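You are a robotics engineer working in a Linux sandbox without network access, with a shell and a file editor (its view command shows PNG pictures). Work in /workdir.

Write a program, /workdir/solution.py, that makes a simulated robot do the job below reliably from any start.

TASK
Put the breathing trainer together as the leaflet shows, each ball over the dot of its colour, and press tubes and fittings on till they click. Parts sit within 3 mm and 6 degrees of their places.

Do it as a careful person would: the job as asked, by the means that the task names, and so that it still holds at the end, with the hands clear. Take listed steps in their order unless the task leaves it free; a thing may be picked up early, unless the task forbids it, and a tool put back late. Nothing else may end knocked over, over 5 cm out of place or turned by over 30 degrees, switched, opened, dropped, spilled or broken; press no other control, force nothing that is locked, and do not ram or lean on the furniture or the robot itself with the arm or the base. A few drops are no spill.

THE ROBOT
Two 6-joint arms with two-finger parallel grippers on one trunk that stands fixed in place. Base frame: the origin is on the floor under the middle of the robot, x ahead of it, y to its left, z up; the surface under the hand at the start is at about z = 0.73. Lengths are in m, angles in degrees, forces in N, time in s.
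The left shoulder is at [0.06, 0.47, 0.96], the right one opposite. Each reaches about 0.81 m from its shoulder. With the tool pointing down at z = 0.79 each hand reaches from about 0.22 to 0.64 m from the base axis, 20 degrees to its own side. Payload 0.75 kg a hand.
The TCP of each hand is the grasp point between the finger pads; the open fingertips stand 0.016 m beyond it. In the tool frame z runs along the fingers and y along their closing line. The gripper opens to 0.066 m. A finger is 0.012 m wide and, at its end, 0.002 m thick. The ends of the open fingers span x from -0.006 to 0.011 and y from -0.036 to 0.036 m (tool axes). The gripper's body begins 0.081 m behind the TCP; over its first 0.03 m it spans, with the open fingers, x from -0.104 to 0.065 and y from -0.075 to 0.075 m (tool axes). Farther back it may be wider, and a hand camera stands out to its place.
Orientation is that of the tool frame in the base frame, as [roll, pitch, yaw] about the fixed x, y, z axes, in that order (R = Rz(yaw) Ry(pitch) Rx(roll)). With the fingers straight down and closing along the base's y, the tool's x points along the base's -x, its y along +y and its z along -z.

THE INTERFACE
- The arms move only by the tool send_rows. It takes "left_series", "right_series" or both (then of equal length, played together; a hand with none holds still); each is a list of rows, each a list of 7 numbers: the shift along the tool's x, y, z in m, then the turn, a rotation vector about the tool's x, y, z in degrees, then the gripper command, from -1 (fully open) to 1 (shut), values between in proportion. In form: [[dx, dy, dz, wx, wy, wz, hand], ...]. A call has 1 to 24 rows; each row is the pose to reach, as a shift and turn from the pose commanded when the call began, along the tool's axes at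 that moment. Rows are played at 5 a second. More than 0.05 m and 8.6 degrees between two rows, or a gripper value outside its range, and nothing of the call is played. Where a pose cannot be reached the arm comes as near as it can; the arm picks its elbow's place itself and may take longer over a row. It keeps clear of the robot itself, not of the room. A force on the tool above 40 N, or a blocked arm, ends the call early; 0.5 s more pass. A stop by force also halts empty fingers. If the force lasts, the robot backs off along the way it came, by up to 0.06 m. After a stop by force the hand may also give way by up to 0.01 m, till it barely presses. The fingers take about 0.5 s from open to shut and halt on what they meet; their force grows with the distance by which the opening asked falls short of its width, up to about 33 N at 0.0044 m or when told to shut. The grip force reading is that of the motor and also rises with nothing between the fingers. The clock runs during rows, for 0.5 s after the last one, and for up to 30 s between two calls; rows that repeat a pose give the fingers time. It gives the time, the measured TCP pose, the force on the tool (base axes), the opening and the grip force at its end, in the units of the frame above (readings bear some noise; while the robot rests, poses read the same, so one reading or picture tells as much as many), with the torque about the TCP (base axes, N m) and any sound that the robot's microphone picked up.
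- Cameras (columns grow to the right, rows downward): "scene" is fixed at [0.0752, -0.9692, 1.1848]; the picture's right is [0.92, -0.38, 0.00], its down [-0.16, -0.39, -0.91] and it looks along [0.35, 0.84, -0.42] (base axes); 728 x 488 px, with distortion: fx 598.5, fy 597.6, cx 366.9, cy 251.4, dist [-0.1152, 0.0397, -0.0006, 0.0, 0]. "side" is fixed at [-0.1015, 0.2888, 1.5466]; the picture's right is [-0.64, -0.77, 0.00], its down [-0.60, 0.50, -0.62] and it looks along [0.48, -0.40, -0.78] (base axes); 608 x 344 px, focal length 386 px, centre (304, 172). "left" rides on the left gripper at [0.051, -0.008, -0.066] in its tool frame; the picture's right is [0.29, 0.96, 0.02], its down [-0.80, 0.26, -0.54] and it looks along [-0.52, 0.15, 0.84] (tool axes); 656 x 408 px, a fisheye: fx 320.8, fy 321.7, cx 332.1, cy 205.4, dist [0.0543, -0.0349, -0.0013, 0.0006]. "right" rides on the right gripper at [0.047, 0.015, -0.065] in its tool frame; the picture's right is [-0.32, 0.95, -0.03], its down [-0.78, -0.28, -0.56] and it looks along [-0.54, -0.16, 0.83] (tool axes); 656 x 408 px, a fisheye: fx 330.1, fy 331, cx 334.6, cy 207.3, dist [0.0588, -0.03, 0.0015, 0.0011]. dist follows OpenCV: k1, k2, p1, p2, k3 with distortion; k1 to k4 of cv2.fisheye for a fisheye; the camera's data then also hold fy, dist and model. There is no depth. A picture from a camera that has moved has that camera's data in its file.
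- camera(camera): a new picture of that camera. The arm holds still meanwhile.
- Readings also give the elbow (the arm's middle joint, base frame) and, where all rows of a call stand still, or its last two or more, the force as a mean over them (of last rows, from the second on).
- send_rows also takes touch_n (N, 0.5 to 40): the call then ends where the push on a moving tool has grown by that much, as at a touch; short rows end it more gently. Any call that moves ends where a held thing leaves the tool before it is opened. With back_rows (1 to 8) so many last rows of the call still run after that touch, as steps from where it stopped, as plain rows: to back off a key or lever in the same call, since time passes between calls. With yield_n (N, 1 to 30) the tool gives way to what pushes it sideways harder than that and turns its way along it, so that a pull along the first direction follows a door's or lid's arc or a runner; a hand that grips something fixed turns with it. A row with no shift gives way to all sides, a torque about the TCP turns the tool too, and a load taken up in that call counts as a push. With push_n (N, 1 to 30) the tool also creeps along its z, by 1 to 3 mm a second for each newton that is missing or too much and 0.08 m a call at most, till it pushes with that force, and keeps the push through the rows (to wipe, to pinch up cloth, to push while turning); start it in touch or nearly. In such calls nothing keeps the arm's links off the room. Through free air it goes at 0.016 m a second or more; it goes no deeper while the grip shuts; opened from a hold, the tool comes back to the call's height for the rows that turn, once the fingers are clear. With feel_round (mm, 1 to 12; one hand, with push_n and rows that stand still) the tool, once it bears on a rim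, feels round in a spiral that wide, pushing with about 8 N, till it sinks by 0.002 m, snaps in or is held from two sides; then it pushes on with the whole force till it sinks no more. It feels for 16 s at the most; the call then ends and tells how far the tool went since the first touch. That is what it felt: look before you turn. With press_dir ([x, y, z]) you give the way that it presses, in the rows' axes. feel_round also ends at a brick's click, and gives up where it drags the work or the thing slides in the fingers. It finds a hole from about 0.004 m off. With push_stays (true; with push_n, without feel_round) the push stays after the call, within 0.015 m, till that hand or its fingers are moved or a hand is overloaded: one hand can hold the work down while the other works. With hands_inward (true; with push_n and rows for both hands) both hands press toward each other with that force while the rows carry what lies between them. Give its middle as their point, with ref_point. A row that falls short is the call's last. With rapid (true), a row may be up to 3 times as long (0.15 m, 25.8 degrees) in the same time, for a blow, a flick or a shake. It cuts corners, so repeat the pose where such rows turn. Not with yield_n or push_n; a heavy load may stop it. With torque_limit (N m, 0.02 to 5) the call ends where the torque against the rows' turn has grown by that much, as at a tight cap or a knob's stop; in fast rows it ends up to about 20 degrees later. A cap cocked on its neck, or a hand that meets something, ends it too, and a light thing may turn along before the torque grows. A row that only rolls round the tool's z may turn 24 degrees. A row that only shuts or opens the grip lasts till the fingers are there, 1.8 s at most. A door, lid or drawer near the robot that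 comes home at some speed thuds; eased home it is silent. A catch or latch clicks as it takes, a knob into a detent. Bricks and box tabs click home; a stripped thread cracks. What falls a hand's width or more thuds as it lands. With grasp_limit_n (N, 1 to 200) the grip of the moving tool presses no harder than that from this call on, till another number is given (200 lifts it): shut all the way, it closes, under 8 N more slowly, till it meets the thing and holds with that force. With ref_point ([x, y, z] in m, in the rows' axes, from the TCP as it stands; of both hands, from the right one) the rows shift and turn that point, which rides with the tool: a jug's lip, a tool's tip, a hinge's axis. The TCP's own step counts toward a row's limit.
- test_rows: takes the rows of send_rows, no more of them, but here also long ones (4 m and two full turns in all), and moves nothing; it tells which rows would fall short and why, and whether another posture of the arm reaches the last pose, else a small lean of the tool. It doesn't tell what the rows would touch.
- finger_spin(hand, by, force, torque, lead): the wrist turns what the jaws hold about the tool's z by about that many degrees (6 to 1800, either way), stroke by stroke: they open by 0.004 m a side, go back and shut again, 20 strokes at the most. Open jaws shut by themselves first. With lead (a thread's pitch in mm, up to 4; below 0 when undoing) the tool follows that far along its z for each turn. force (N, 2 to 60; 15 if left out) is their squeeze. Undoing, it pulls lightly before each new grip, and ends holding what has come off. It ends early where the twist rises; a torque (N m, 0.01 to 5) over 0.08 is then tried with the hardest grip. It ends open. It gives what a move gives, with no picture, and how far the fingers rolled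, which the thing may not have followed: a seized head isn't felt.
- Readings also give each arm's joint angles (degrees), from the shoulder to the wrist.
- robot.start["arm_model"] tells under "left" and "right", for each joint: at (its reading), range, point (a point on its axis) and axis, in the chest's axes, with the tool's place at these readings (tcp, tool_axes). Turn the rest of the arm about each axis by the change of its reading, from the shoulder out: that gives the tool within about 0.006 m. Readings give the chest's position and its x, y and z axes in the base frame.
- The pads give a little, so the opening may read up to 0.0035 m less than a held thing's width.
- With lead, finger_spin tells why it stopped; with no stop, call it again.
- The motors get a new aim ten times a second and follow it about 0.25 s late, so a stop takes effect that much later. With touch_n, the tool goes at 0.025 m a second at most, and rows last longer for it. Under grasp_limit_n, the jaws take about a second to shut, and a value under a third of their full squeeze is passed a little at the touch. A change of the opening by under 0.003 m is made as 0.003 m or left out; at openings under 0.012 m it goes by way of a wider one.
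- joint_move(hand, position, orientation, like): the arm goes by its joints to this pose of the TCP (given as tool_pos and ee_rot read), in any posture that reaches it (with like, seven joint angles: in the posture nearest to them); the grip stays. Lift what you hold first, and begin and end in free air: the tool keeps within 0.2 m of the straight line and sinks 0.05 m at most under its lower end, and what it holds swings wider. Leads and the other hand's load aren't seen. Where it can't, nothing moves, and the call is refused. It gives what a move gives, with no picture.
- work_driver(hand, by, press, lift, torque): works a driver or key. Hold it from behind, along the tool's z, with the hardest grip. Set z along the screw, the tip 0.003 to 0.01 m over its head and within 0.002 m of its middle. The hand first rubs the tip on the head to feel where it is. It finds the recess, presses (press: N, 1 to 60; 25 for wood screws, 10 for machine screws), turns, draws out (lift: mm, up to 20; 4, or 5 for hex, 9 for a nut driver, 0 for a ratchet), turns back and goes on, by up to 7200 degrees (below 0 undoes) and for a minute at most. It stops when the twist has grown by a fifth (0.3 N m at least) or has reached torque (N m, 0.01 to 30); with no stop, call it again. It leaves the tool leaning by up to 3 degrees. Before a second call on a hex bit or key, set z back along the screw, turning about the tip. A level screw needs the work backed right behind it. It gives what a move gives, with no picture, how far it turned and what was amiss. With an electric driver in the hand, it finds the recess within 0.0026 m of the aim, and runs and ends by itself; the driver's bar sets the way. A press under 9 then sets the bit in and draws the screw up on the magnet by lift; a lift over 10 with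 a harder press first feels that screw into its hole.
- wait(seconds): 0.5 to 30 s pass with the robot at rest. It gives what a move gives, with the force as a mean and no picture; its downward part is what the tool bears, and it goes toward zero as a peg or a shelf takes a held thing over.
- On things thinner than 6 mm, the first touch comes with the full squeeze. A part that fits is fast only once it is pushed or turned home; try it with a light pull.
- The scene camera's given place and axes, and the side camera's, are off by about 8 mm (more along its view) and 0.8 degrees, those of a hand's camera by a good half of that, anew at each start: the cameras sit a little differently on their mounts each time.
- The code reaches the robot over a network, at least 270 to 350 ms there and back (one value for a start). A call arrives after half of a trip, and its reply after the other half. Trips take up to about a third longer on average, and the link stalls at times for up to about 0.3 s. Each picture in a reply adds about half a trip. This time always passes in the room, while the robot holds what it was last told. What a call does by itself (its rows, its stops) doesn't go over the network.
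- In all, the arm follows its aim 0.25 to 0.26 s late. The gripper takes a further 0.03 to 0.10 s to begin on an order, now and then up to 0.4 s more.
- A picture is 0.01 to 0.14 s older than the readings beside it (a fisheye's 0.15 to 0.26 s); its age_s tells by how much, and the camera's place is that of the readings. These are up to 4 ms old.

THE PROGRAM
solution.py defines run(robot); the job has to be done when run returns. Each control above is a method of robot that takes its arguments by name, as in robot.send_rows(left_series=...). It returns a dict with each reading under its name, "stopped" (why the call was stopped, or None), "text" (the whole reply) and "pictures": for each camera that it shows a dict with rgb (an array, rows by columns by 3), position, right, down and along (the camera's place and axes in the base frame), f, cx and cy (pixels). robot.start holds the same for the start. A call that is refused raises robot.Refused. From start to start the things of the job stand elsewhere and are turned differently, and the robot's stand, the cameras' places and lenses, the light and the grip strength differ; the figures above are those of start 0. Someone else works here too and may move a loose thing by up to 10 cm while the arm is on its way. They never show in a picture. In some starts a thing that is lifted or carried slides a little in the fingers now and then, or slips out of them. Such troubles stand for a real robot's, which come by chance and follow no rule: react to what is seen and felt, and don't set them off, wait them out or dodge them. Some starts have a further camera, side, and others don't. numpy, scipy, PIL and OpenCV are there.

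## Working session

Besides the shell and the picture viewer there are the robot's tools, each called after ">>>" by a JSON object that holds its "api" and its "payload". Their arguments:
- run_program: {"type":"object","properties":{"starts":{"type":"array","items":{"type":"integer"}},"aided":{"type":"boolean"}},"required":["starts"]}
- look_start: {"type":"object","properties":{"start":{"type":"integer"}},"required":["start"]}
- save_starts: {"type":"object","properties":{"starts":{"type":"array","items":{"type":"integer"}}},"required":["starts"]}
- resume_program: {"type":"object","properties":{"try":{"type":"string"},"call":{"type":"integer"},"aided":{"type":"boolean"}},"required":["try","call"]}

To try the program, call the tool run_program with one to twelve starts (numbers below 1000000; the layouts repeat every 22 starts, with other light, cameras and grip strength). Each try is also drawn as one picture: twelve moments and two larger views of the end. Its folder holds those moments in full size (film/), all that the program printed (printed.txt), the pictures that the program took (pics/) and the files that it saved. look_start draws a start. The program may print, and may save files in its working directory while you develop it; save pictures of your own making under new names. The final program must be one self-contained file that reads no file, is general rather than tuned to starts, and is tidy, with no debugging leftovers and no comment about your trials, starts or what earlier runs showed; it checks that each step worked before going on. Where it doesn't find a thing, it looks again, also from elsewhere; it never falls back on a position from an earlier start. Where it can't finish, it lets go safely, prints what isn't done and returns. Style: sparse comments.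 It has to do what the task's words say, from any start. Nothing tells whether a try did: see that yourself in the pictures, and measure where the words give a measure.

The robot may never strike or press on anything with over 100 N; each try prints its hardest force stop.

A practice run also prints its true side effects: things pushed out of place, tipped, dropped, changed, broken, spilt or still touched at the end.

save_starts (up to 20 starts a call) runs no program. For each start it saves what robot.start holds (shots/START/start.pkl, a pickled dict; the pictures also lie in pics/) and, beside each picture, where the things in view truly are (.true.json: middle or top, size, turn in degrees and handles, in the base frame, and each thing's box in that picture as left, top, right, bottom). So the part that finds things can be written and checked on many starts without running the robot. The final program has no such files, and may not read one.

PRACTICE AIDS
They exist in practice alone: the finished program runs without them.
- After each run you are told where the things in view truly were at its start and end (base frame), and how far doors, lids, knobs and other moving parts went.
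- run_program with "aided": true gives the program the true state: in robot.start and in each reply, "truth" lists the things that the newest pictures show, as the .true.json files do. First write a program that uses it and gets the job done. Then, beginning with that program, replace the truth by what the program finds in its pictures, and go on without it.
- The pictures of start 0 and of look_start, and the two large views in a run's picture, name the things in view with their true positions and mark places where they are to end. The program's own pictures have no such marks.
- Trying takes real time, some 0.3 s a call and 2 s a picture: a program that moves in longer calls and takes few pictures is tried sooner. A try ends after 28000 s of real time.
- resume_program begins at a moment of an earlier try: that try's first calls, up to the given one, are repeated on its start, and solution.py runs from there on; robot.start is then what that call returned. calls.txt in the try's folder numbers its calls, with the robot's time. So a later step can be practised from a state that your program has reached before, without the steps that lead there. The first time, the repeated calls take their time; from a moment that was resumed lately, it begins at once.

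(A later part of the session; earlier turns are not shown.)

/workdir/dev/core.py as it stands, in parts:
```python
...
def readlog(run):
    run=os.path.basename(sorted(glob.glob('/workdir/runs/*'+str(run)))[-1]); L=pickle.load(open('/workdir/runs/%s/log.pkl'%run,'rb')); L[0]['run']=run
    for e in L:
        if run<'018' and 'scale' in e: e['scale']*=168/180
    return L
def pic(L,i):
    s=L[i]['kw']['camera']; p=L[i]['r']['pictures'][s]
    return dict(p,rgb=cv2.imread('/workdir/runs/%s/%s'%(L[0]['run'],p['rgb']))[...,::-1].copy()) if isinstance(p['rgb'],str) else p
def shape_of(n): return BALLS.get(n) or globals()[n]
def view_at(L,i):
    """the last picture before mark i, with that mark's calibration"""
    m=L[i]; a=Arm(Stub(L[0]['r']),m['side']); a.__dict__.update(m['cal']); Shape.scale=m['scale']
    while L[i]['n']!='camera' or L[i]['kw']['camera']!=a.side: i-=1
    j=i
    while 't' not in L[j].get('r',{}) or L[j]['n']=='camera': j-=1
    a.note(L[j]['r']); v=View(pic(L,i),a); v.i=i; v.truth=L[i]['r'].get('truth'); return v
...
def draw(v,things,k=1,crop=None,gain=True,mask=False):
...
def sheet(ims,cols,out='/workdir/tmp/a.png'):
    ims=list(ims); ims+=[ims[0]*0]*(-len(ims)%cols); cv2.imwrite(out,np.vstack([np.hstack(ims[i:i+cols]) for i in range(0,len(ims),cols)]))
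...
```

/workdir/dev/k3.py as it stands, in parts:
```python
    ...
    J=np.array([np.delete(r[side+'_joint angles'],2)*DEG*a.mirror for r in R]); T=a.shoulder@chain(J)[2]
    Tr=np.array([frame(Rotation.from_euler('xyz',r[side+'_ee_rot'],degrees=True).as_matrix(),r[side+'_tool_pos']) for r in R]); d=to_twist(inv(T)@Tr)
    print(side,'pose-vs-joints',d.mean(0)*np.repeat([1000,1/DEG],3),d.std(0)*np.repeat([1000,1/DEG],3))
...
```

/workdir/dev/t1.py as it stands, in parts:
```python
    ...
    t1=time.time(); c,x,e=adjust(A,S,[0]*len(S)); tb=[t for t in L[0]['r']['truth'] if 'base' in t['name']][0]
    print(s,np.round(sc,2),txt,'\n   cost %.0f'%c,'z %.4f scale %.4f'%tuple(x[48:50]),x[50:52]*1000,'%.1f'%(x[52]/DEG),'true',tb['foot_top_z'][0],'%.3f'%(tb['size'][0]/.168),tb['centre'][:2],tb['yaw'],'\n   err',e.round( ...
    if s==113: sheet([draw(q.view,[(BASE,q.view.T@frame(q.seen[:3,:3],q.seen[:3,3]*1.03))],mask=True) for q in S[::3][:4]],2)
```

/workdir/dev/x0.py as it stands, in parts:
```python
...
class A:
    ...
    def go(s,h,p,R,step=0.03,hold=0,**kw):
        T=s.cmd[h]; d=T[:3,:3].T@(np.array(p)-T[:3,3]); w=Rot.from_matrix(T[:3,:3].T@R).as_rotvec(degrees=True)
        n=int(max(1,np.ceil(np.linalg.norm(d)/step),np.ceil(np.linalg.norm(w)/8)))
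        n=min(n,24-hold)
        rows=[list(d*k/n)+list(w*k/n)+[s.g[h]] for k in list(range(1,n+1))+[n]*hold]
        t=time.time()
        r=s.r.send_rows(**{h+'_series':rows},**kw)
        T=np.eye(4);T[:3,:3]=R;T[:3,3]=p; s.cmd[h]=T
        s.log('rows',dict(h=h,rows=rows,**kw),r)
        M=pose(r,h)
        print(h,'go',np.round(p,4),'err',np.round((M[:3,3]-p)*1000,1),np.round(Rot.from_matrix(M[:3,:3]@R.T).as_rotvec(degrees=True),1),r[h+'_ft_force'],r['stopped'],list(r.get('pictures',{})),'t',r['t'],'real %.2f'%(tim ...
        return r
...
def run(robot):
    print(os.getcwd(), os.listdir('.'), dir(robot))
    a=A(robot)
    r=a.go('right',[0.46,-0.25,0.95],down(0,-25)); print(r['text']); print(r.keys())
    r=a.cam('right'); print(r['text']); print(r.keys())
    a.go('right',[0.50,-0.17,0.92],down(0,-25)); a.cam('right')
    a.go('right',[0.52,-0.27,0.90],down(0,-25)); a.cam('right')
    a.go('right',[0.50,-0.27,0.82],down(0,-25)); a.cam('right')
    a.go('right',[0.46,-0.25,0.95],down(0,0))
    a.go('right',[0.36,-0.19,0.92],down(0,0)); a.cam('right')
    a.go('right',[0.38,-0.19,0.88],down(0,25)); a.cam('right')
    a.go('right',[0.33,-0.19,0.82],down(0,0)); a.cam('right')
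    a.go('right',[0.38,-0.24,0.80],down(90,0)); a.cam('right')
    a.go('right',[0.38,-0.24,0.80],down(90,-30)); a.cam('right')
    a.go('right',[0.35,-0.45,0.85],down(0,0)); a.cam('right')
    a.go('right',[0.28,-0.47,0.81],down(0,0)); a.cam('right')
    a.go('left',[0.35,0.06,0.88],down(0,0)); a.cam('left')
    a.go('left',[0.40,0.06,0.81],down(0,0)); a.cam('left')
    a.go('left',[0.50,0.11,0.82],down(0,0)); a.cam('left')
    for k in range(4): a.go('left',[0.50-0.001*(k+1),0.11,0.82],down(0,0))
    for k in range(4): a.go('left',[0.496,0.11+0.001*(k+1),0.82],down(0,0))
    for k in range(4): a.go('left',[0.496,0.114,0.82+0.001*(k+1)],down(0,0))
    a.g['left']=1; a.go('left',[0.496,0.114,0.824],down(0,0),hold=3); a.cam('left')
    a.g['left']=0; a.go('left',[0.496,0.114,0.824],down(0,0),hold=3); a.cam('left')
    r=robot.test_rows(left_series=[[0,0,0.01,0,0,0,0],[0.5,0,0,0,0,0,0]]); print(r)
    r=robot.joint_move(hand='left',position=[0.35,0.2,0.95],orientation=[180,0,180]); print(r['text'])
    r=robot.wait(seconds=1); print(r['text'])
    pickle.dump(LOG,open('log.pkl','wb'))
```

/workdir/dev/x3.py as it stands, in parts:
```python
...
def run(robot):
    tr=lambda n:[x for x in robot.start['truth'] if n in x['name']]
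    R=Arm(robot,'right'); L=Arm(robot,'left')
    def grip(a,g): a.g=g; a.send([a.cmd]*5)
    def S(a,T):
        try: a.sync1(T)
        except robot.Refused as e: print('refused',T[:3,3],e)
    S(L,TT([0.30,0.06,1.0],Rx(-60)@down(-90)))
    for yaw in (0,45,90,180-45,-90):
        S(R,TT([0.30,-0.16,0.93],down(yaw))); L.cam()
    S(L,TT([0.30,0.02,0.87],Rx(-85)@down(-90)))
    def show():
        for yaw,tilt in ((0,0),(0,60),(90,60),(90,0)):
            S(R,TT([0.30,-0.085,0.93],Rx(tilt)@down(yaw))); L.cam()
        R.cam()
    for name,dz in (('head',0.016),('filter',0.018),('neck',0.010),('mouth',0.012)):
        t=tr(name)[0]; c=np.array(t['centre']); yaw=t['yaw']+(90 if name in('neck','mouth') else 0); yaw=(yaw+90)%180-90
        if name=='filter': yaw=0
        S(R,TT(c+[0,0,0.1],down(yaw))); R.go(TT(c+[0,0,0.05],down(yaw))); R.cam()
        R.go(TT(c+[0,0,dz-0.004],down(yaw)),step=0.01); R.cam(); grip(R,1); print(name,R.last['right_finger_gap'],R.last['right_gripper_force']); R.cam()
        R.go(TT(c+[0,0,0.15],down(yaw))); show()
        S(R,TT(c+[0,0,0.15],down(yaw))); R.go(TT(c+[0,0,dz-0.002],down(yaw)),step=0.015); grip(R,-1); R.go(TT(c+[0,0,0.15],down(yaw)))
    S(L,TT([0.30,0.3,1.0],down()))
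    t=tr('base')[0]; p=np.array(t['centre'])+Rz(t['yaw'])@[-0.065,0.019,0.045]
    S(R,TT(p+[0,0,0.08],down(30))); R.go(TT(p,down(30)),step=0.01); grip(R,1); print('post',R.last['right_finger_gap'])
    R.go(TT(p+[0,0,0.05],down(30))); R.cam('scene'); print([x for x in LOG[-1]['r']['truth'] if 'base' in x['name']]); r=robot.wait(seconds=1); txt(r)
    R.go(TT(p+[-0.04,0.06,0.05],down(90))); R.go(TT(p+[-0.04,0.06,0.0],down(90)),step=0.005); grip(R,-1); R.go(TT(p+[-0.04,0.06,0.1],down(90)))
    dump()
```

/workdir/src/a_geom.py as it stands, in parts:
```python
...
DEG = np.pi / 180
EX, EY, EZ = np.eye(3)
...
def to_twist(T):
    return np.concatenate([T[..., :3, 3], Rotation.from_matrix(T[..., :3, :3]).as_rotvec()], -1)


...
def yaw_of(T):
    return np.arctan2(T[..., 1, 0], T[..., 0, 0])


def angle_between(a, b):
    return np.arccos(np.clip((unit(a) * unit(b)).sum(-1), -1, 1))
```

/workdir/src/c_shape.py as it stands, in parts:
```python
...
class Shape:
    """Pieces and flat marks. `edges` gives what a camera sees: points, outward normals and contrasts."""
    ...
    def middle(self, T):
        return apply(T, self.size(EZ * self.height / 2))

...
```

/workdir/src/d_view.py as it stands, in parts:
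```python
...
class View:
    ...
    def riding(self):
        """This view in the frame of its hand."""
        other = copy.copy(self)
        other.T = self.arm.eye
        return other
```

```bash
cd /workdir/dev && cat > rep.py <<'E'
# python rep.py RUN [kinds|all|brief] [lo hi]
from core import *
np.set_printoptions(precision=1)
def tw(A,B,sh): return '%s %s'%((sh.middle(A)-sh.middle(B))*1000,to_twist(A@inv(B))[3:]/DEG)
def mm(p): return '(%s)'%','.join('%.0f'%(1000*a) for a in p)
def pose(n,T): return '%s%s t%d y%d'%(n,mm(shape_of(n).middle(T)),angle_between(T[:3,2],EZ)/DEG,(yaw_of(T) if T[2,2]>.7 else np.arctan2(T[1,2],T[0,2]))/DEG)
L=readlog(sys.argv[1]); want=sys.argv[2].split(',') if len(sys.argv)>2 and sys.argv[2]!='all' else None; lo,hi=map(int,sys.argv[3:5]) if len(sys.argv)>4 else (0,1e9)
known=[]
for i,e in enumerate(L):
    tr=e.get('r',{}).get('truth'); out=[]
    for t in tr or []:
        if not any(o['name']==t['name'] and norm(np.subtract(o['centre'],t['centre']))<.003 and abs(o['tilt']-t['tilt'])<4 for o in known):
            out.append('%s%s t%d y%d'%(t['name'].split()[-1] if 'ball' not in t['name'][1:] else t['name'].split()[0],mm(t['centre']),t['tilt'],t['yaw'])); known.append(t)
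    if not lo<=i<=hi: continue
    if out and want and 'truth' in want: print(i,'  TRUTH',e['n'],' '.join(out))
    if want and 'calls' in want and e['n']!='mark' and 'r' in e and 't' in e['r']:
        s=e['kw'].get('hand') or ('left' if 'left_series' in e['kw'] else 'right' if 'right_series' in e['kw'] else None)
        if s: print(i,'  ',e['n'],s[0],mm(e['r'][s+'_tool_pos']),'gap %.1f'%(e['r'][s+'_finger_gap']*1000),np.array(e['r'][s+'_ft_force']),e['r'].get('heard') or '')
    if 'refused' in e: print(i,'REFUSED',e['refused'][:150])
    if e.get('r',{}).get('stopped'): print(i,'STOPPED',e['r']['stopped'][:90])
    if e.get('r',{}).get('heard') and 'snap' not in str(e['r']['heard']): print(i,'HEARD',e['r']['heard'])
    if e['n']!='mark': continue
    w=e['what']; Shape.scale=e.get('scale',1)
    if want and w not in want and 'marks' not in want and not (w=='attempt' and e['attempt']) and w!='note': continue
    if w in('sight','base','held','home'): print(i,w,e['side'][0],e['shape'],'%.2f'%e['score'],e.get('seen',''),tw(e['T'],e['T0'],shape_of(e['shape'])),pose(e['shape'],e['T']) if w=='sight' else '')
    elif w=='joint': print(i,w,e['side'][0],e['shape'],tw(e['T'],e['T0'],shape_of(e['shape'])),' '.join('%d/%d'%tuple(t) for t in e['tally']))
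    elif w=='down': print(i,w,(e['pose']-e['T'])[:3,3]*1000,'lean %d'%(angle_between(e['pose'][:3,2],-EZ)/DEG))
    elif w=='shut': print(i,w,'%.1f'%(e['gap']*1000))
    elif w in('peck','stuck','sunk','let'): print(i,w,e['k'],e['shape'],(e['pose']-e['T'])[:3,3]*1000,'lean %d'%(angle_between(e['pose'][:3,2],-EZ)/DEG))
    elif w=='force': print(i,w,e['F'],e['force'],e['off']*1000,e['clicks'])
    elif w=='attempt': print(i,w,e['name'],e['attempt'],e['problem'],e.get('where',''))
    elif w=='stock': print(i,w,'; '.join(pose(*t) for t in e['loose']))
    elif w=='survey': print(i,w,pose('BASE',e['base']),'table %.4f scale %.3f'%(e['table'],e['scale']))
    elif w=='shift': print(i,w,'%.1f %.1f'%(e['now'],e['then']),e['T'] is not None and pose('BASE',e['T']))
    elif w=='note': print(i,w,e['text'])
    elif w in('choose','aside'): print(i,w,'%.1f'%e['cost'])
E
for s in 220 221 222 223 224 225; do echo == $s; python rep.py $s survey,shift; done
```

```text
== 220
== 221
== 222
== 223
== 224
== 225Traceback (most recent call last):
  File "/workdir/dev/rep.py", line 13, in <module>
    out.append('%s%s t%d y%d'%(t['name'].split()[-1] if 'ball' not in t['name'][1:] else t['name'].split()[0],mm(t['centre']),t['tilt'],t['yaw'])); known.append(t)
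                                                                                                                              ~^^^^^^^^
KeyError: 'tilt'
Traceback (most recent call last):
  File "/workdir/dev/rep.py", line 13, in <module>
    out.append('%s%s t%d y%d'%(t['name'].split()[-1] if 'ball' not in t['name'][1:] else t['name'].split()[0],mm(t['centre']),t['tilt'],t['yaw'])); known.append(t)
                                                                                                                              ~^^^^^^^^
KeyError: 'tilt'
Traceback (most recent call last):
  File "/workdir/dev/rep.py", line 13, in <module>
    out.append('%s%s t%d y%d'%(t['name'].split()[-1] if 'ball' not in t['name'][1:] else t['name'].split()[0],mm(t['centre']),t['tilt'],t['yaw'])); known.append(t)
                                                                                                                              ~^^^^^^^^
KeyError: 'tilt'
Traceback (most recent call last):
  File "/workdir/dev/rep.py", line 13, in <module>
    out.append('%s%s t%d y%d'%(t['name'].split()[-1] if 'ball' not in t['name'][1:] else t['name'].split()[0],mm(t['centre']),t['tilt'],t['yaw'])); known.append(t)
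                                                                                                                              ~^^^^^^^^
KeyError: 'tilt'
Traceback (most recent call last):
  File "/workdir/dev/rep.py", line 13, in <module>
    out.append('%s%s t%d y%d'%(t['name'].split()[-1] if 'ball' not in t['name'][1:] else t['name'].split()[0],mm(t['centre']),t['tilt'],t['yaw'])); known.append(t)
                                                                                                                              ~^^^^^^^^
KeyError: 'tilt'
Traceback (most recent call last):
  File "/workdir/dev/rep.py", line 13, in <module>
    out.append('%s%s t%d y%d'%(t['name'].split()[-1] if 'ball' not in t['name'][1:] else t['name'].split()[0],mm(t['centre']),t['tilt'],t['yaw'])); known.append(t)
                                                                                                                              ~^^^^^^^^
KeyError: 'tilt'
```

```bash
cd /workdir/dev && sed -i "s/    for t in tr or \[\]:/    for t in [t for t in tr or [] if 'tilt' in t]:/" rep.py && for s in 220 221 222 223 224 225; do echo == $s; python rep.py $s survey,shift; done
```

```text
== 220
60 survey BASE(385,-195,785) t0 y-176 table 0.7313 scale 0.924
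61 shift 27.8 3.6 BASE(330,-170,785) t0 y20
85 STOPPED stopped in row 3 (right hand): the force on the tool changed by as much as was asked; the 
96 shift 3.6 3.1 False
337 REFUSED it found no way there; nothing moved
532 attempt green ball 1 the part is no longer there ['fetch', 'pick', 'sight_part']
581 attempt green ball 2 the part is no longer there ['fetch', 'pick', 'sight_part']
630 attempt green ball 3 the part is no longer there ['fetch', 'pick', 'sight_part']
679 attempt green ball 4 the part is no longer there ['fetch', 'pick', 'sight_part']
728 attempt green ball 5 the part is no longer there ['fetch', 'pick', 'sight_part']
777 attempt green ball 6 the part is no longer there ['fetch', 'pick', 'sight_part']
== 221
60 survey BASE(418,-29,784) t0 y19 table 0.7287 scale 0.943
61 shift 0.6 0.0 BASE(370,-30,784) t0 y29
97 shift 0.0 -0.5 False
279 REFUSED it found no way there; nothing moved
280 REFUSED it found no way there; nothing moved
335 attempt tube for the yellow ball 1 the part is no longer there ['fetch', 'pick', 'sight_part']
378 attempt tube for the yellow ball 2 it stands in its place but does not click []
417 attempt tube for the yellow ball 3 it stands in its place but does not click []
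451 attempt tube for the yellow ball 4 it stands in its place but does not click []
484 attempt tube for the yellow ball 5 it stands in its place but does not click []
523 attempt tube for the yellow ball 6 it stands in its place but does not click []
== 222
60 survey BASE(466,-62,794) t0 y13 table 0.7384 scale 0.949
61 shift 3.4 0.2 BASE(350,-70,794) t0 y29
96 shift 0.2 -0.3 False
== 223
61 survey BASE(420,-68,785) t0 y170 table 0.7313 scale 0.925
62 shift 16.8 1.8 BASE(410,-80,785) t0 y59
97 shift 1.7 1.2 False
105 attempt seat for the red ball 1 out of reach ['fetch', 'pick', 'lower', 'glide']
177 attempt seat for the red ball 2 the part slipped out of the fingers ['insert', 'align', 'picture', 'check_grip']
178 STOPPED stopped in row 1 (left hand): the held thing left the tool; the commanded pose is now the 
306 attempt tube for the red ball 1 the part is no longer there ['fetch', 'pick', 'sight_part']
354 attempt tube for the red ball 2 the part is no longer there ['fetch', 'pick', 'sight_part']
384 attempt tube for the red ball 3 it stands in its place but does not click []
433 attempt tube for the red ball 4 the part is no longer there ['fetch', 'pick', 'sight_part']
481 attempt tube for the red ball 5 the part is no longer there ['fetch', 'pick', 'sight_part']
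529 attempt tube for the red ball 6 the part is no longer there ['fetch', 'pick', 'sight_part']
== 224
60 survey BASE(431,-67,790) t0 y53 table 0.7337 scale 0.972
61 shift 1.5 0.0 BASE(390,-20,790) t0 y29
96 shift 0.0 -0.5 False
274 REFUSED it found no way there; nothing moved
459 STOPPED stopped in row 16 (left hand): the held thing left the tool; the commanded pose is now the
460 attempt tube for the yellow ball 1 the part slipped out of the fingers ['insert', 'sink', 'sway', 'play', 'check_grip']
461 HEARD thud
491 attempt tube for the yellow ball 2 it stands in its place but does not click []
522 attempt tube for the yellow ball 3 it stands in its place but does not click []
553 attempt tube for the yellow ball 4 it stands in its place but does not click []
584 attempt tube for the yellow ball 5 it stands in its place but does not click []
615 attempt tube for the yellow ball 6 it stands in its place but does not click []
== 225
60 survey BASE(420,-80,793) t0 y23 table 0.7369 scale 0.964
61 shift 1.9 0.2 BASE(330,-70,793) t0 y50
96 shift 0.2 -0.3 False
400 REFUSED it found no way there; nothing moved
401 REFUSED it found no way there; nothing moved
403 REFUSED it found no way there; nothing moved
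406 REFUSED it found no way there; nothing moved
```

```bash
cd /workdir/dev && python rep.py 220 marks,truth 520 640; echo; python rep.py 221 marks,truth 0 62;  python rep.py 221 marks,truth 230 380
```

```text
522 base r BASE 0.66 238.0 [-0.  -0.   0.1] [ 0.  -0.  -0.1] 
523 home r yellow 0.00 [5.  4.8 3.9] [0. 0. 0.] [ 0. -0.  0.] 
524 attempt green ball 0 None 
525 choose 1.9
531 sight l green 0.00 7.0 [-0.   0.8 -0.1] [-0. -0.  0.] green(500,114,746) t0 y0
532 attempt green ball 1 the part is no longer there ['fetch', 'pick', 'sight_part']
536 base l BASE 0.66 312.0 [0.8 0.7 0.7] [-0.1 -0.1 -0. ] 
537 base l BASE 0.67 310.0 [-0.2 -0.4  0.4] [-0.1 -0.1 -1.3] 
538 base l BASE 0.38 328.0 [-1.8 -2.3  0.2] [-0.  -0.1  3.8] 
539 base l BASE 0.37 295.0 [-1.5 -1.7  0.2] [-0.  -0.  -1.2] 
542 base l BASE 0.67 307.0 [0.  0.1 0.3] [ 0.   0.  -0.1] 
543 home l green 0.00 [4.6 4.8 4.7] [0. 0. 0.] [ 0.  0. -0.] 
547 base l BASE 0.78 282.0 [-0.4  0.8  0.4] [ 0.1  0.  -0.2] 
548 home l green 0.00 [5.  5.1 5.1] [0. 0. 0.] [-0. -0. -0.] 
552 base l BASE 0.67 141.0 [-1.4 -0.1  0. ] [ 0.1  0.1 -0.3] 
553 home l green 0.00 [4.8 4.9 4.9] [0. 0. 0.] [-0.  0.  0.] 
558 base l BASE 0.74 268.0 [-1.9 -0.7  0.7] [ 0. -0.  0.] 
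559 home l green 0.00 [5.1 5.2 5.1] [0. 0. 0.] [-0. -0.  0.] 
575 stock MOUTHPIECE(366,-504,742) t94 y-119; HEAD(421,-459,744) t0 y117; NECK(239,-501,745) t102 y-164; FILTER(291,-453,753) t2 y1; green(500,113,746) t0 y0
576 choose 1.9
580 sight l green 0.00 7.0 [-0.1  0.4 -0. ] [-0. -0.  0.] green(500,113,746) t0 y0
581 attempt green ball 2 the part is no longer there ['fetch', 'pick', 'sight_part']
585 base l BASE 0.66 311.0 [-0.3 -0.1  0.1] [-0. -0. -0.] 
586 base l BASE 0.67 315.0 [-1.4 -1.   0.5] [-0.1 -0.1 -1.3] 
587 base l BASE 0.36 331.0 [0.2 0.  0.1] [-0.  -0.  -1.3] 
588 base l BASE 0.38 287.0 [0.5 0.8 0.7] [-0.   0.  -1.4] 
591 base l BASE 0.65 303.0 [0.1 0.1 0.2] [ 0.  0. -0.] 
592 home l green 0.00 [4.5 4.7 4.6] [0. 0. 0.] [-0.  0.  0.] 
596 base l BASE 0.77 281.0 [-0.   0.9  0.3] [ 0.1  0.1 -0.3] 
597 home l green 0.00 [4.9 5.  5. ] [0. 0. 0.] [ 0. -0.  0.] 
601 base l BASE 0.67 144.0 [-0.8 -0.1 -0.2] [ 0.1  0.1 -0.4] 
602 home l green 0.00 [4.8 4.9 4.9] [0. 0. 0.] [ 0. -0.  0.] 
607 base l BASE 0.75 276.0 [-1.1 -0.7  0.9] [0. 0. 0.] 
608 home l green 0.00 [5.1 5.2 5.1] [0. 0. 0.] [ 0. -0. -0.] 
624 stock MOUTHPIECE(366,-504,742) t94 y-119; HEAD(421,-459,744) t0 y117; NECK(239,-501,745) t102 y-164; FILTER(291,-453,753) t2 y1; green(500,113,745) t0 y0
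625 choose 2.0
629 sight l green 0.00 9.0 [-0.7  0.1  0. ] [ 0.  0. -0.] green(500,113,745) t0 y0
630 attempt green ball 3 the part is no longer there ['fetch', 'pick', 'sight_part']
634 base l BASE 0.67 311.0 [0.5 0.3 0.4] [ 0.   0.  -0.1] 
635 base l BASE 0.68 310.0 [-0.7 -0.6  0.7] [-0.1 -0.1 -1.4] 
636 base l BASE 0.36 321.0 [ 1.   0.4 -0.3] [-0.  -0.  -1.5] 
637 base l BASE 0.37 289.0 [ 1.3 -1.8  0.8] [-0.1  0.  -1.6] 
640 base l BASE 0.69 306.0 [-0.2 -0.2  0. ] [ 0. -0.  0.] 

0   TRUTH start base(418,-34,785) t0 y19 seat(368,228,745) t0 y24 red(304,143,746) t0 y155 seat(415,148,745) t0 y105 yellow(352,180,746) t0 y-33 seat(428,109,745) t0 y69 green(256,253,740) t0 y84 tube(510,190,750) t90 y-99 tube(413,349,745) t90 y-98 tube(565,120,745) t90 y26 head(470,-262,746) t0 y3 filter(353,-242,752) t0 y145 neck(463,-420,742) t97 y-12 mouthpiece(331,-358,743) t97 y-43 board(403,162,735) t0 y-86 board(456,-300,735) t0 y-97
3   TRUTH joint_move cap(605,-562,748) t0 y-100
13   TRUTH joint_move leaflet(706,0,861) t0 y-86
34   TRUTH joint_move filter(617,-499,745) t0 y-100
58 stock MOUTHPIECE(334,-354,740) t95 y-133; NECK(467,-415,739) t95 y-70; HEAD(471,-257,742) t1 y3; FILTER(355,-238,750) t0 y0
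59 stock MOUTHPIECE(334,-354,740) t95 y-133; NECK(467,-415,739) t95 y-70; HEAD(471,-257,742) t1 y3; FILTER(355,-238,750) t0 y0; yellow(350,184,744) t0 y0; red(302,147,744) t0 y0; green(252,256,740) t0 y0; SEAT(365,233,744) t0 y0; SEAT(426,114,743) t0 y0; SEAT(413,153,743) t0 y0; TUBE(409,355,744) t89 y172; TUBE(563,126,743) t90 y115; TUBE(508,196,749) t90 y171
60 survey BASE(418,-29,784) t0 y19 table 0.7287 scale 0.943
61 shift 0.6 0.0 BASE(370,-30,784) t0 y29
230   TRUTH send_rows seat(415,14,774) t1 y-33
233 held l SEAT 0.50 (np.float64(45.0), 0, np.float64(0.49)) [ 0.  -0.  -0.1] [ 0.  -0.5 -0. ] 
234 base l BASE 0.67 189.0 [-0.5  0.   0.1] [-0.1 -0.2  0.2] 
238 base r BASE 0.78 263.0 [0.6 0.3 0.1] [-0.2  0.3 -0.4] 
239 joint l SEAT [ 0.5 -0.3 -1. ] [-0.   0.1 -0.1] 25/44 16/21
240   TRUTH send_rows seat(418,13,772) t2 y-32
241   TRUTH send_rows seat(416,14,769) t1 y-32
243 peck 0 SEAT [0.7 0.7 8.4] lean 10
244   TRUTH send_rows seat(416,14,761) t1 y-32
245   TRUTH send_rows seat(415,15,756) t1 y-32
246 sunk 0 SEAT [-0.3  0.7 -2. ] lean 10
247 let 0 SEAT [-0.3  0.7 -2. ] lean 10
252 base l BASE 0.80 263.0 [ 0.7  0.  -0.4] [-0.3  0.4 -0.3] 
253 home l SEAT 0.63 65.0 [-0.8  0.9 -0.4] [-0.1 -0.  -0. ] 
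254 attempt tube for the red ball 0 None 
255 choose 1.4
261 sight l TUBE 0.46 149.0 [-0.4 -0.7  1.8] [-0.1  0.  -0.2] TUBE(408,354,745) t89 y172
266 sight l TUBE 0.34 194.0 [ 0.2  1.8 -0.2] [-0.1 -0.8  2. ] TUBE(409,356,745) t90 y174
271 down [-0.4  0.4 -0.4] lean 50
273 shut 31.2
274   TRUTH send_rows tube(414,349,814) t90 y-98
277 held l TUBE 0.53 (np.float64(135.0), 0, np.float64(0.42)) [ 1.  -0.7  0.4] [1.2 0.5 1. ] 
278   TRUTH joint_move tube(424,343,852) t85 y-100
279 REFUSED it found no way there; nothing moved
280 REFUSED it found no way there; nothing moved
281   TRUTH joint_move tube(459,244,830) t102 y-77
282   TRUTH joint_move tube(456,132,833) t125 y-35
283   TRUTH joint_move tube(344,-37,913) t174 y-11
284   TRUTH joint_move tube(339,-31,856) t180 y-10
287 held l TUBE 0.49 (np.float64(135.0), 0, np.float64(0.43)) [ 0.  -0.2  0. ] [0.2 0.  0.1] 
288 base l BASE 0.71 150.0 [ 0.6 -0.1  0. ] [-0.5  0.5 -0.4] 
289 joint l TUBE [-0.  -0.  -0.1] [ 0.  -0.1 -0.1] 69/134
290   TRUTH send_rows tube(339,-30,825) t180 y-11
293 held l TUBE 0.41 (np.float64(134.0), 0, np.float64(0.33)) [-0.  -0.5 -0. ] [0.4 0.  0.3] 
294 base l BASE 0.71 158.0 [-0.4 -0.1 -0.5] [ 0.1 -0.1 -0.1] 
298 base r BASE 0.73 347.0 [0.4 0.6 0.1] [ 0.  -0.1 -0.1] 
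299 joint l TUBE [-0.6 -0.3 -1. ] [-0.4  0.2  0.1] 53/135 50/100
300   TRUTH send_rows tube(341,-29,820) t179 y-11
301   TRUTH send_rows tube(340,-28,816) t179 y-11
303 peck 0 TUBE [ 1.  -1.1 25.8] lean 39
305   TRUTH send_rows tube(339,-29,808) t179 y-11
306   TRUTH send_rows seat(339,-29,756) t0 y9 tube(340,-29,803) t179 y-11
307   TRUTH send_rows tube(340,-28,796) t179 y-11
309 sunk 0 TUBE [0.1 0.1 0.1] lean 39
311 force 9 [-2.5  2.5  9. ] [ 0.1 -0.  -0.2] 0
313 force 16 [ 0.6 -0.8 12.4] [-0.  -0.  -0.4] 0
315 force 22 [-1.2  1.6 16.4] [ 0.1  0.1 -0.8] 0
317 force 27 [-3.3  3.4 20.1] [-0.   0.1 -1.5] 1
319 let 0 TUBE [-0.   0.3 -1.1] lean 39
322 attempt tube for the yellow ball 0 None 
323 choose 2.1
329 sight l TUBE 0.42 194.0 [-0.1  0.6  1. ] [0.8 0.4 0.3] TUBE(563,127,744) t89 y115
334 sight l TUBE 0.25 194.0 [ 5.5 -5.9 -2.7] [-0.   0.1 -0.9] TUBE(569,121,741) t89 y115
335 attempt tube for the yellow ball 1 the part is no longer there ['fetch', 'pick', 'sight_part']
341 base l BASE 0.71 332.0 [-0.4  1.3 -0.7] [-0.2 -0.1 -0.6] 
342 base l BASE 0.71 327.0 [-1.4  0.  -0.1] [-0.1  0.  -0.1] 
343 base l BASE 0.28 286.0 [ 0.4 -1.3 -1. ] [-0. -0. -0.] 
344 base l BASE 0.47 267.0 [-0.3 -1.  -0.3] [ 0. -0.  0.] 
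347 base l BASE 0.71 327.0 [-0.  -0.1 -0.2] [-0. -0. -0.] 
348 home l TUBE 0.35 194.0 [-0.2 -0.1  0.5] [ 0.4  0.7 -0. ] 
353 base r BASE 0.78 285.0 [-0.4 -0.3 -0.4] [ 0.1  0.  -0.2] 
365 force 9 [ 0.3 -0.6  6. ] [ 0.4  0.5 -1.4] 0
367 force 16 [2.6 3.3 9.2] [ 0.9  0.6 -2.4] 0
369 force 22 [ 2.3  3.2 13. ] [ 1.2  0.4 -3. ] 0
370   TRUTH send_rows tube(339,-29,793) t180 y-12
371 force 27 [ 6.7  7.3 15.7] [ 1.3  0.4 -3.5] 0
373 force 31 [ 5.   6.1 17.9] [ 1.6  0.4 -4.1] 0
374   TRUTH send_rows base(369,-33,785) t0 y29
375 force 35 [ 5.2  7.4 19.1] [ 1.7  0.3 -4.5] 0
378 attempt tube for the yellow ball 2 it stands in its place but does not click []
```

```bash
cd /workdir/dev && cat > sv.py <<'E'
# python sv.py [p] RUN:MARK ...  full views with the mark's fit
from core import *
ims=[]; plain=False
for a in sys.argv[1:]:
    if a in 'pd': plain=a=='p'; continue
    r,i=a.split(':'); L=readlog(r); i=int(i); m=L[i]
    if m['n']=='camera':
        im=pic(L,i)['rgb'][...,::-1].astype('f'); ims.append(cv2.resize(np.clip(im*230/np.percentile(im,98),0,255).astype('u1'),(656,408))); continue
    v=view_at(L,i)
    if m['what']=='held': v=v.riding()
    ims.append(draw(v,[] if plain else [(shape_of(m['shape']),m['T'])],1))
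sheet(ims,2)
E
python sv.py 220:531 221:329 221:334 221:348; python rep.py 223 marks,truth 0 108; python rep.py 223 marks,truth 140 230;
```

```text
0   TRUTH start base(418,-69,785) t0 y171 seat(420,168,746) t0 y-87 red(409,236,741) t0 y-117 seat(484,188,746) t0 y-76 yellow(360,63,747) t0 y55 seat(463,23,740) t0 y-38 green(330,136,741) t0 y-149 tube(449,132,751) t90 y24 tube(553,138,782) t0 y-30 tube(644,211,746) t90 y-19 head(531,-302,747) t0 y106 filter(392,-380,753) t0 y166 neck(432,-462,743) t98 y-161 mouthpiece(375,-247,738) t97 y113 board(469,132,736) t0 y-86 board(501,-358,736) t0 y-96
3   TRUTH joint_move filter(583,-582,746) t0 y-73
19   TRUTH joint_move leaflet(776,-93,862) t0 y-92
59 stock MOUTHPIECE(377,-246,739) t96 y22; HEAD(533,-301,746) t0 y106; NECK(435,-461,742) t97 y-113; FILTER(394,-379,753) t1 y3
60 stock MOUTHPIECE(377,-246,739) t96 y22; HEAD(533,-301,746) t0 y106; NECK(435,-461,742) t97 y-113; FILTER(394,-379,753) t1 y3; yellow(361,63,746) t0 y0; red(410,237,741) t0 y0; green(331,136,740) t0 y0; SEAT(464,23,742) t0 y0; SEAT(421,169,745) t0 y0; SEAT(486,189,744) t0 y0; TUBE(645,212,745) t89 y86; TUBE(450,133,751) t88 y10; TUBE(555,138,785) t0 y0
61 survey BASE(420,-68,785) t0 y170 table 0.7313 scale 0.925
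62 shift 16.8 1.8 BASE(410,-80,785) t0 y59
66 sight r BASE 0.75 153.0 [-0.1 -0.   0.2] [-0.1 -0.  -0.1] BASE(420,-68,786) t0 y170
71 sight r BASE 0.70 185.0 [ 0.   0.3 -0. ] [-0.1  0.  -0.2] BASE(420,-68,785) t0 y170
74 down [-0.4 -0.7 -0.6] lean 9
76 shut 19.5
77   TRUTH send_rows base(418,-69,853) t0 y171
80 held r BASE 0.65 (np.float64(192.0), 0, np.float64(0.65)) [-0.3  0.3  0.3] [-0.3 -0.2 -0.2] 
81   TRUTH joint_move base(408,-82,829) t0 y60
84 held r BASE 0.70 (np.float64(192.0), 0, np.float64(0.68)) [ 0.4 -0.  -0.5] [ 0.2 -0.   0.2] 
85   TRUTH send_rows base(407,-82,795) t0 y60
86   TRUTH send_rows base(407,-81,785) t0 y60
93 base r BASE 0.74 366.0 [-1.  -0.9  0.3] [0.  0.  0.4] 
94 base r BASE 0.74 366.0 [-2.  -1.8  0.2] [0.  0.  0.4] 
95 base r BASE 0.27 367.0 [-1.9 -1.9 -0.5] [ 0.1 -0.   0.5] 
96 base r BASE 0.43 373.0 [ 0.6 -3.   0.5] [-0.  -0.   5.2] 
97 shift 1.7 1.2 False
98 attempt seat for the red ball 0 None 
99 choose 1.0
103 sight r SEAT 0.68 59.0 [-1.2 -0.4 -0.1] [-5.4 12.6 -4. ] SEAT(463,23,742) t13 y-4
105 attempt seat for the red ball 1 out of reach ['fetch', 'pick', 'lower', 'glide']
148 stock MOUTHPIECE(377,-246,739) t96 y22; HEAD(533,-301,746) t0 y106; NECK(435,-461,742) t97 y-113; FILTER(394,-379,753) t1 y3; yellow(361,63,745) t0 y0; SEAT(464,24,739) t0 y0; red(410,237,742) t0 y0; SEAT(421,169,744) t0 y0; SEAT(486,189,744) t0 y0; green(332,136,742) t0 y0; TUBE(645,212,745) t89 y87; TUBE(451,133,750) t89 y11; TUBE(555,138,785) t0 y0
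149 choose 1.2
153 sight l SEAT 0.31 53.0 [-0.2 -0.6  0.1] [0.2 1.4 0.4] SEAT(485,188,744) t0 y0
158 sight l SEAT 0.34 65.0 [0.2 0.7 0.5] [0.4 0.2 0. ] SEAT(486,189,745) t0 y0
161 down [ 0.4 -0.9  0.1] lean 29
163 shut 23.4
164   TRUTH send_rows seat(485,189,816) t0 y-76
167 held l SEAT 0.51 (np.float64(47.0), 0, np.float64(0.47)) [-0.5 -0.  -0.8] [ 0.1 -0.8 -0. ] 
168   TRUTH joint_move seat(474,48,885) t9 y-43
169   TRUTH joint_move seat(376,-95,806) t1 y-16
172 held l SEAT 0.55 (np.float64(46.0), 0, np.float64(0.38)) [ 0.3 -0.2 -0.6] [ 0.   0.5 -0. ] 
173 base l BASE 0.67 284.0 [ 0.8 -0.2 -0.3] [0.3 0.  0. ] 
174 joint l SEAT [-0.3 -0.3 -0. ] [ 0.2 -0.1  0.3] 31/46
175   TRUTH send_rows seat(378,-93,757) t0 y-11
177 attempt seat for the red ball 2 the part slipped out of the fingers ['insert', 'align', 'picture', 'check_grip']
178 STOPPED stopped in row 1 (left hand): the held thing left the tool; the commanded pose is now the 
183 base l BASE 0.76 412.0 [-0.7 -0.4  0.2] [-0.3 -0.1  0.3] 
184 base l BASE 0.76 412.0 [-1.6 -1.5  0.3] [-0.1 -0.   0.1] 
185 base l BASE 0.51 351.0 [1.1 0.2 0.3] [-0.  -0.   0.1] 
186 base l BASE 0.41 392.0 [-1.3 -0.4  0.6] [-0.  -0.   0.1] 
189 base l BASE 0.78 385.0 [ 0.  -0.  -0.1] [ 0. -0.  0.] 
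190 home l SEAT 0.67 65.0 [-0.1  0.3  0.1] [-0.2 -0.  -0. ] 
191 attempt seat for the yellow ball 0 None 
192 choose 0.8
196 sight l SEAT 0.39 65.0 [ 0.2 -0.3  0.7] [-0.   0.7  0. ] SEAT(421,168,745) t0 y0
201 sight l SEAT 0.35 65.0 [-0.1  0.3  0.8] [0.3 0.6 0. ] SEAT(421,169,745) t0 y0
204 down [-1.3  0.2 -0.5] lean 20
205   TRUTH send_rows tube(449,135,751) t90 y101
206 shut 23.8
207   TRUTH send_rows seat(420,169,815) t0 y-87
210 held l SEAT 0.45 (np.float64(46.0), 0, np.float64(0.39)) [ 0.1 -0.1 -0.5] [ 0.2 -1.2 -0.1] 
211   TRUTH joint_move seat(399,-57,806) t1 y-42
214 held l SEAT 0.47 (np.float64(46.0), 0, np.float64(0.46)) [ 0.3 -0.  -0.5] [ 0.1  1.  -0. ] 
215 base l BASE 0.71 234.0 [ 0.6  1.  -0.3] [-0.   0.1 -0.3] 
216 joint l SEAT [-0.2 -0.1  0.2] [0.5 0.1 0. ] 27/46
217   TRUTH send_rows seat(400,-57,774) t1 y-42
220 held l SEAT 0.51 (np.float64(46.0), 0, np.float64(0.32)) [ 0.2 -0.1 -0.2] [-0.   0.3  0. ] 
221 base l BASE 0.62 184.0 [ 0.1 -0.2 -0.3] [ 0.2 -0.1  0.2] 
226 base r BASE 0.74 348.0 [-0.7 -0.6  0. ] [ 0.2 -0.   0.3] 
227 joint l SEAT [ 0.9 -0.6 -1.2] [-0.1 -0.2 -0.2] 26/46 29/43
228   TRUTH send_rows seat(401,-55,769) t1 y-42
229   TRUTH send_rows seat(400,-54,765) t0 y-42
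```

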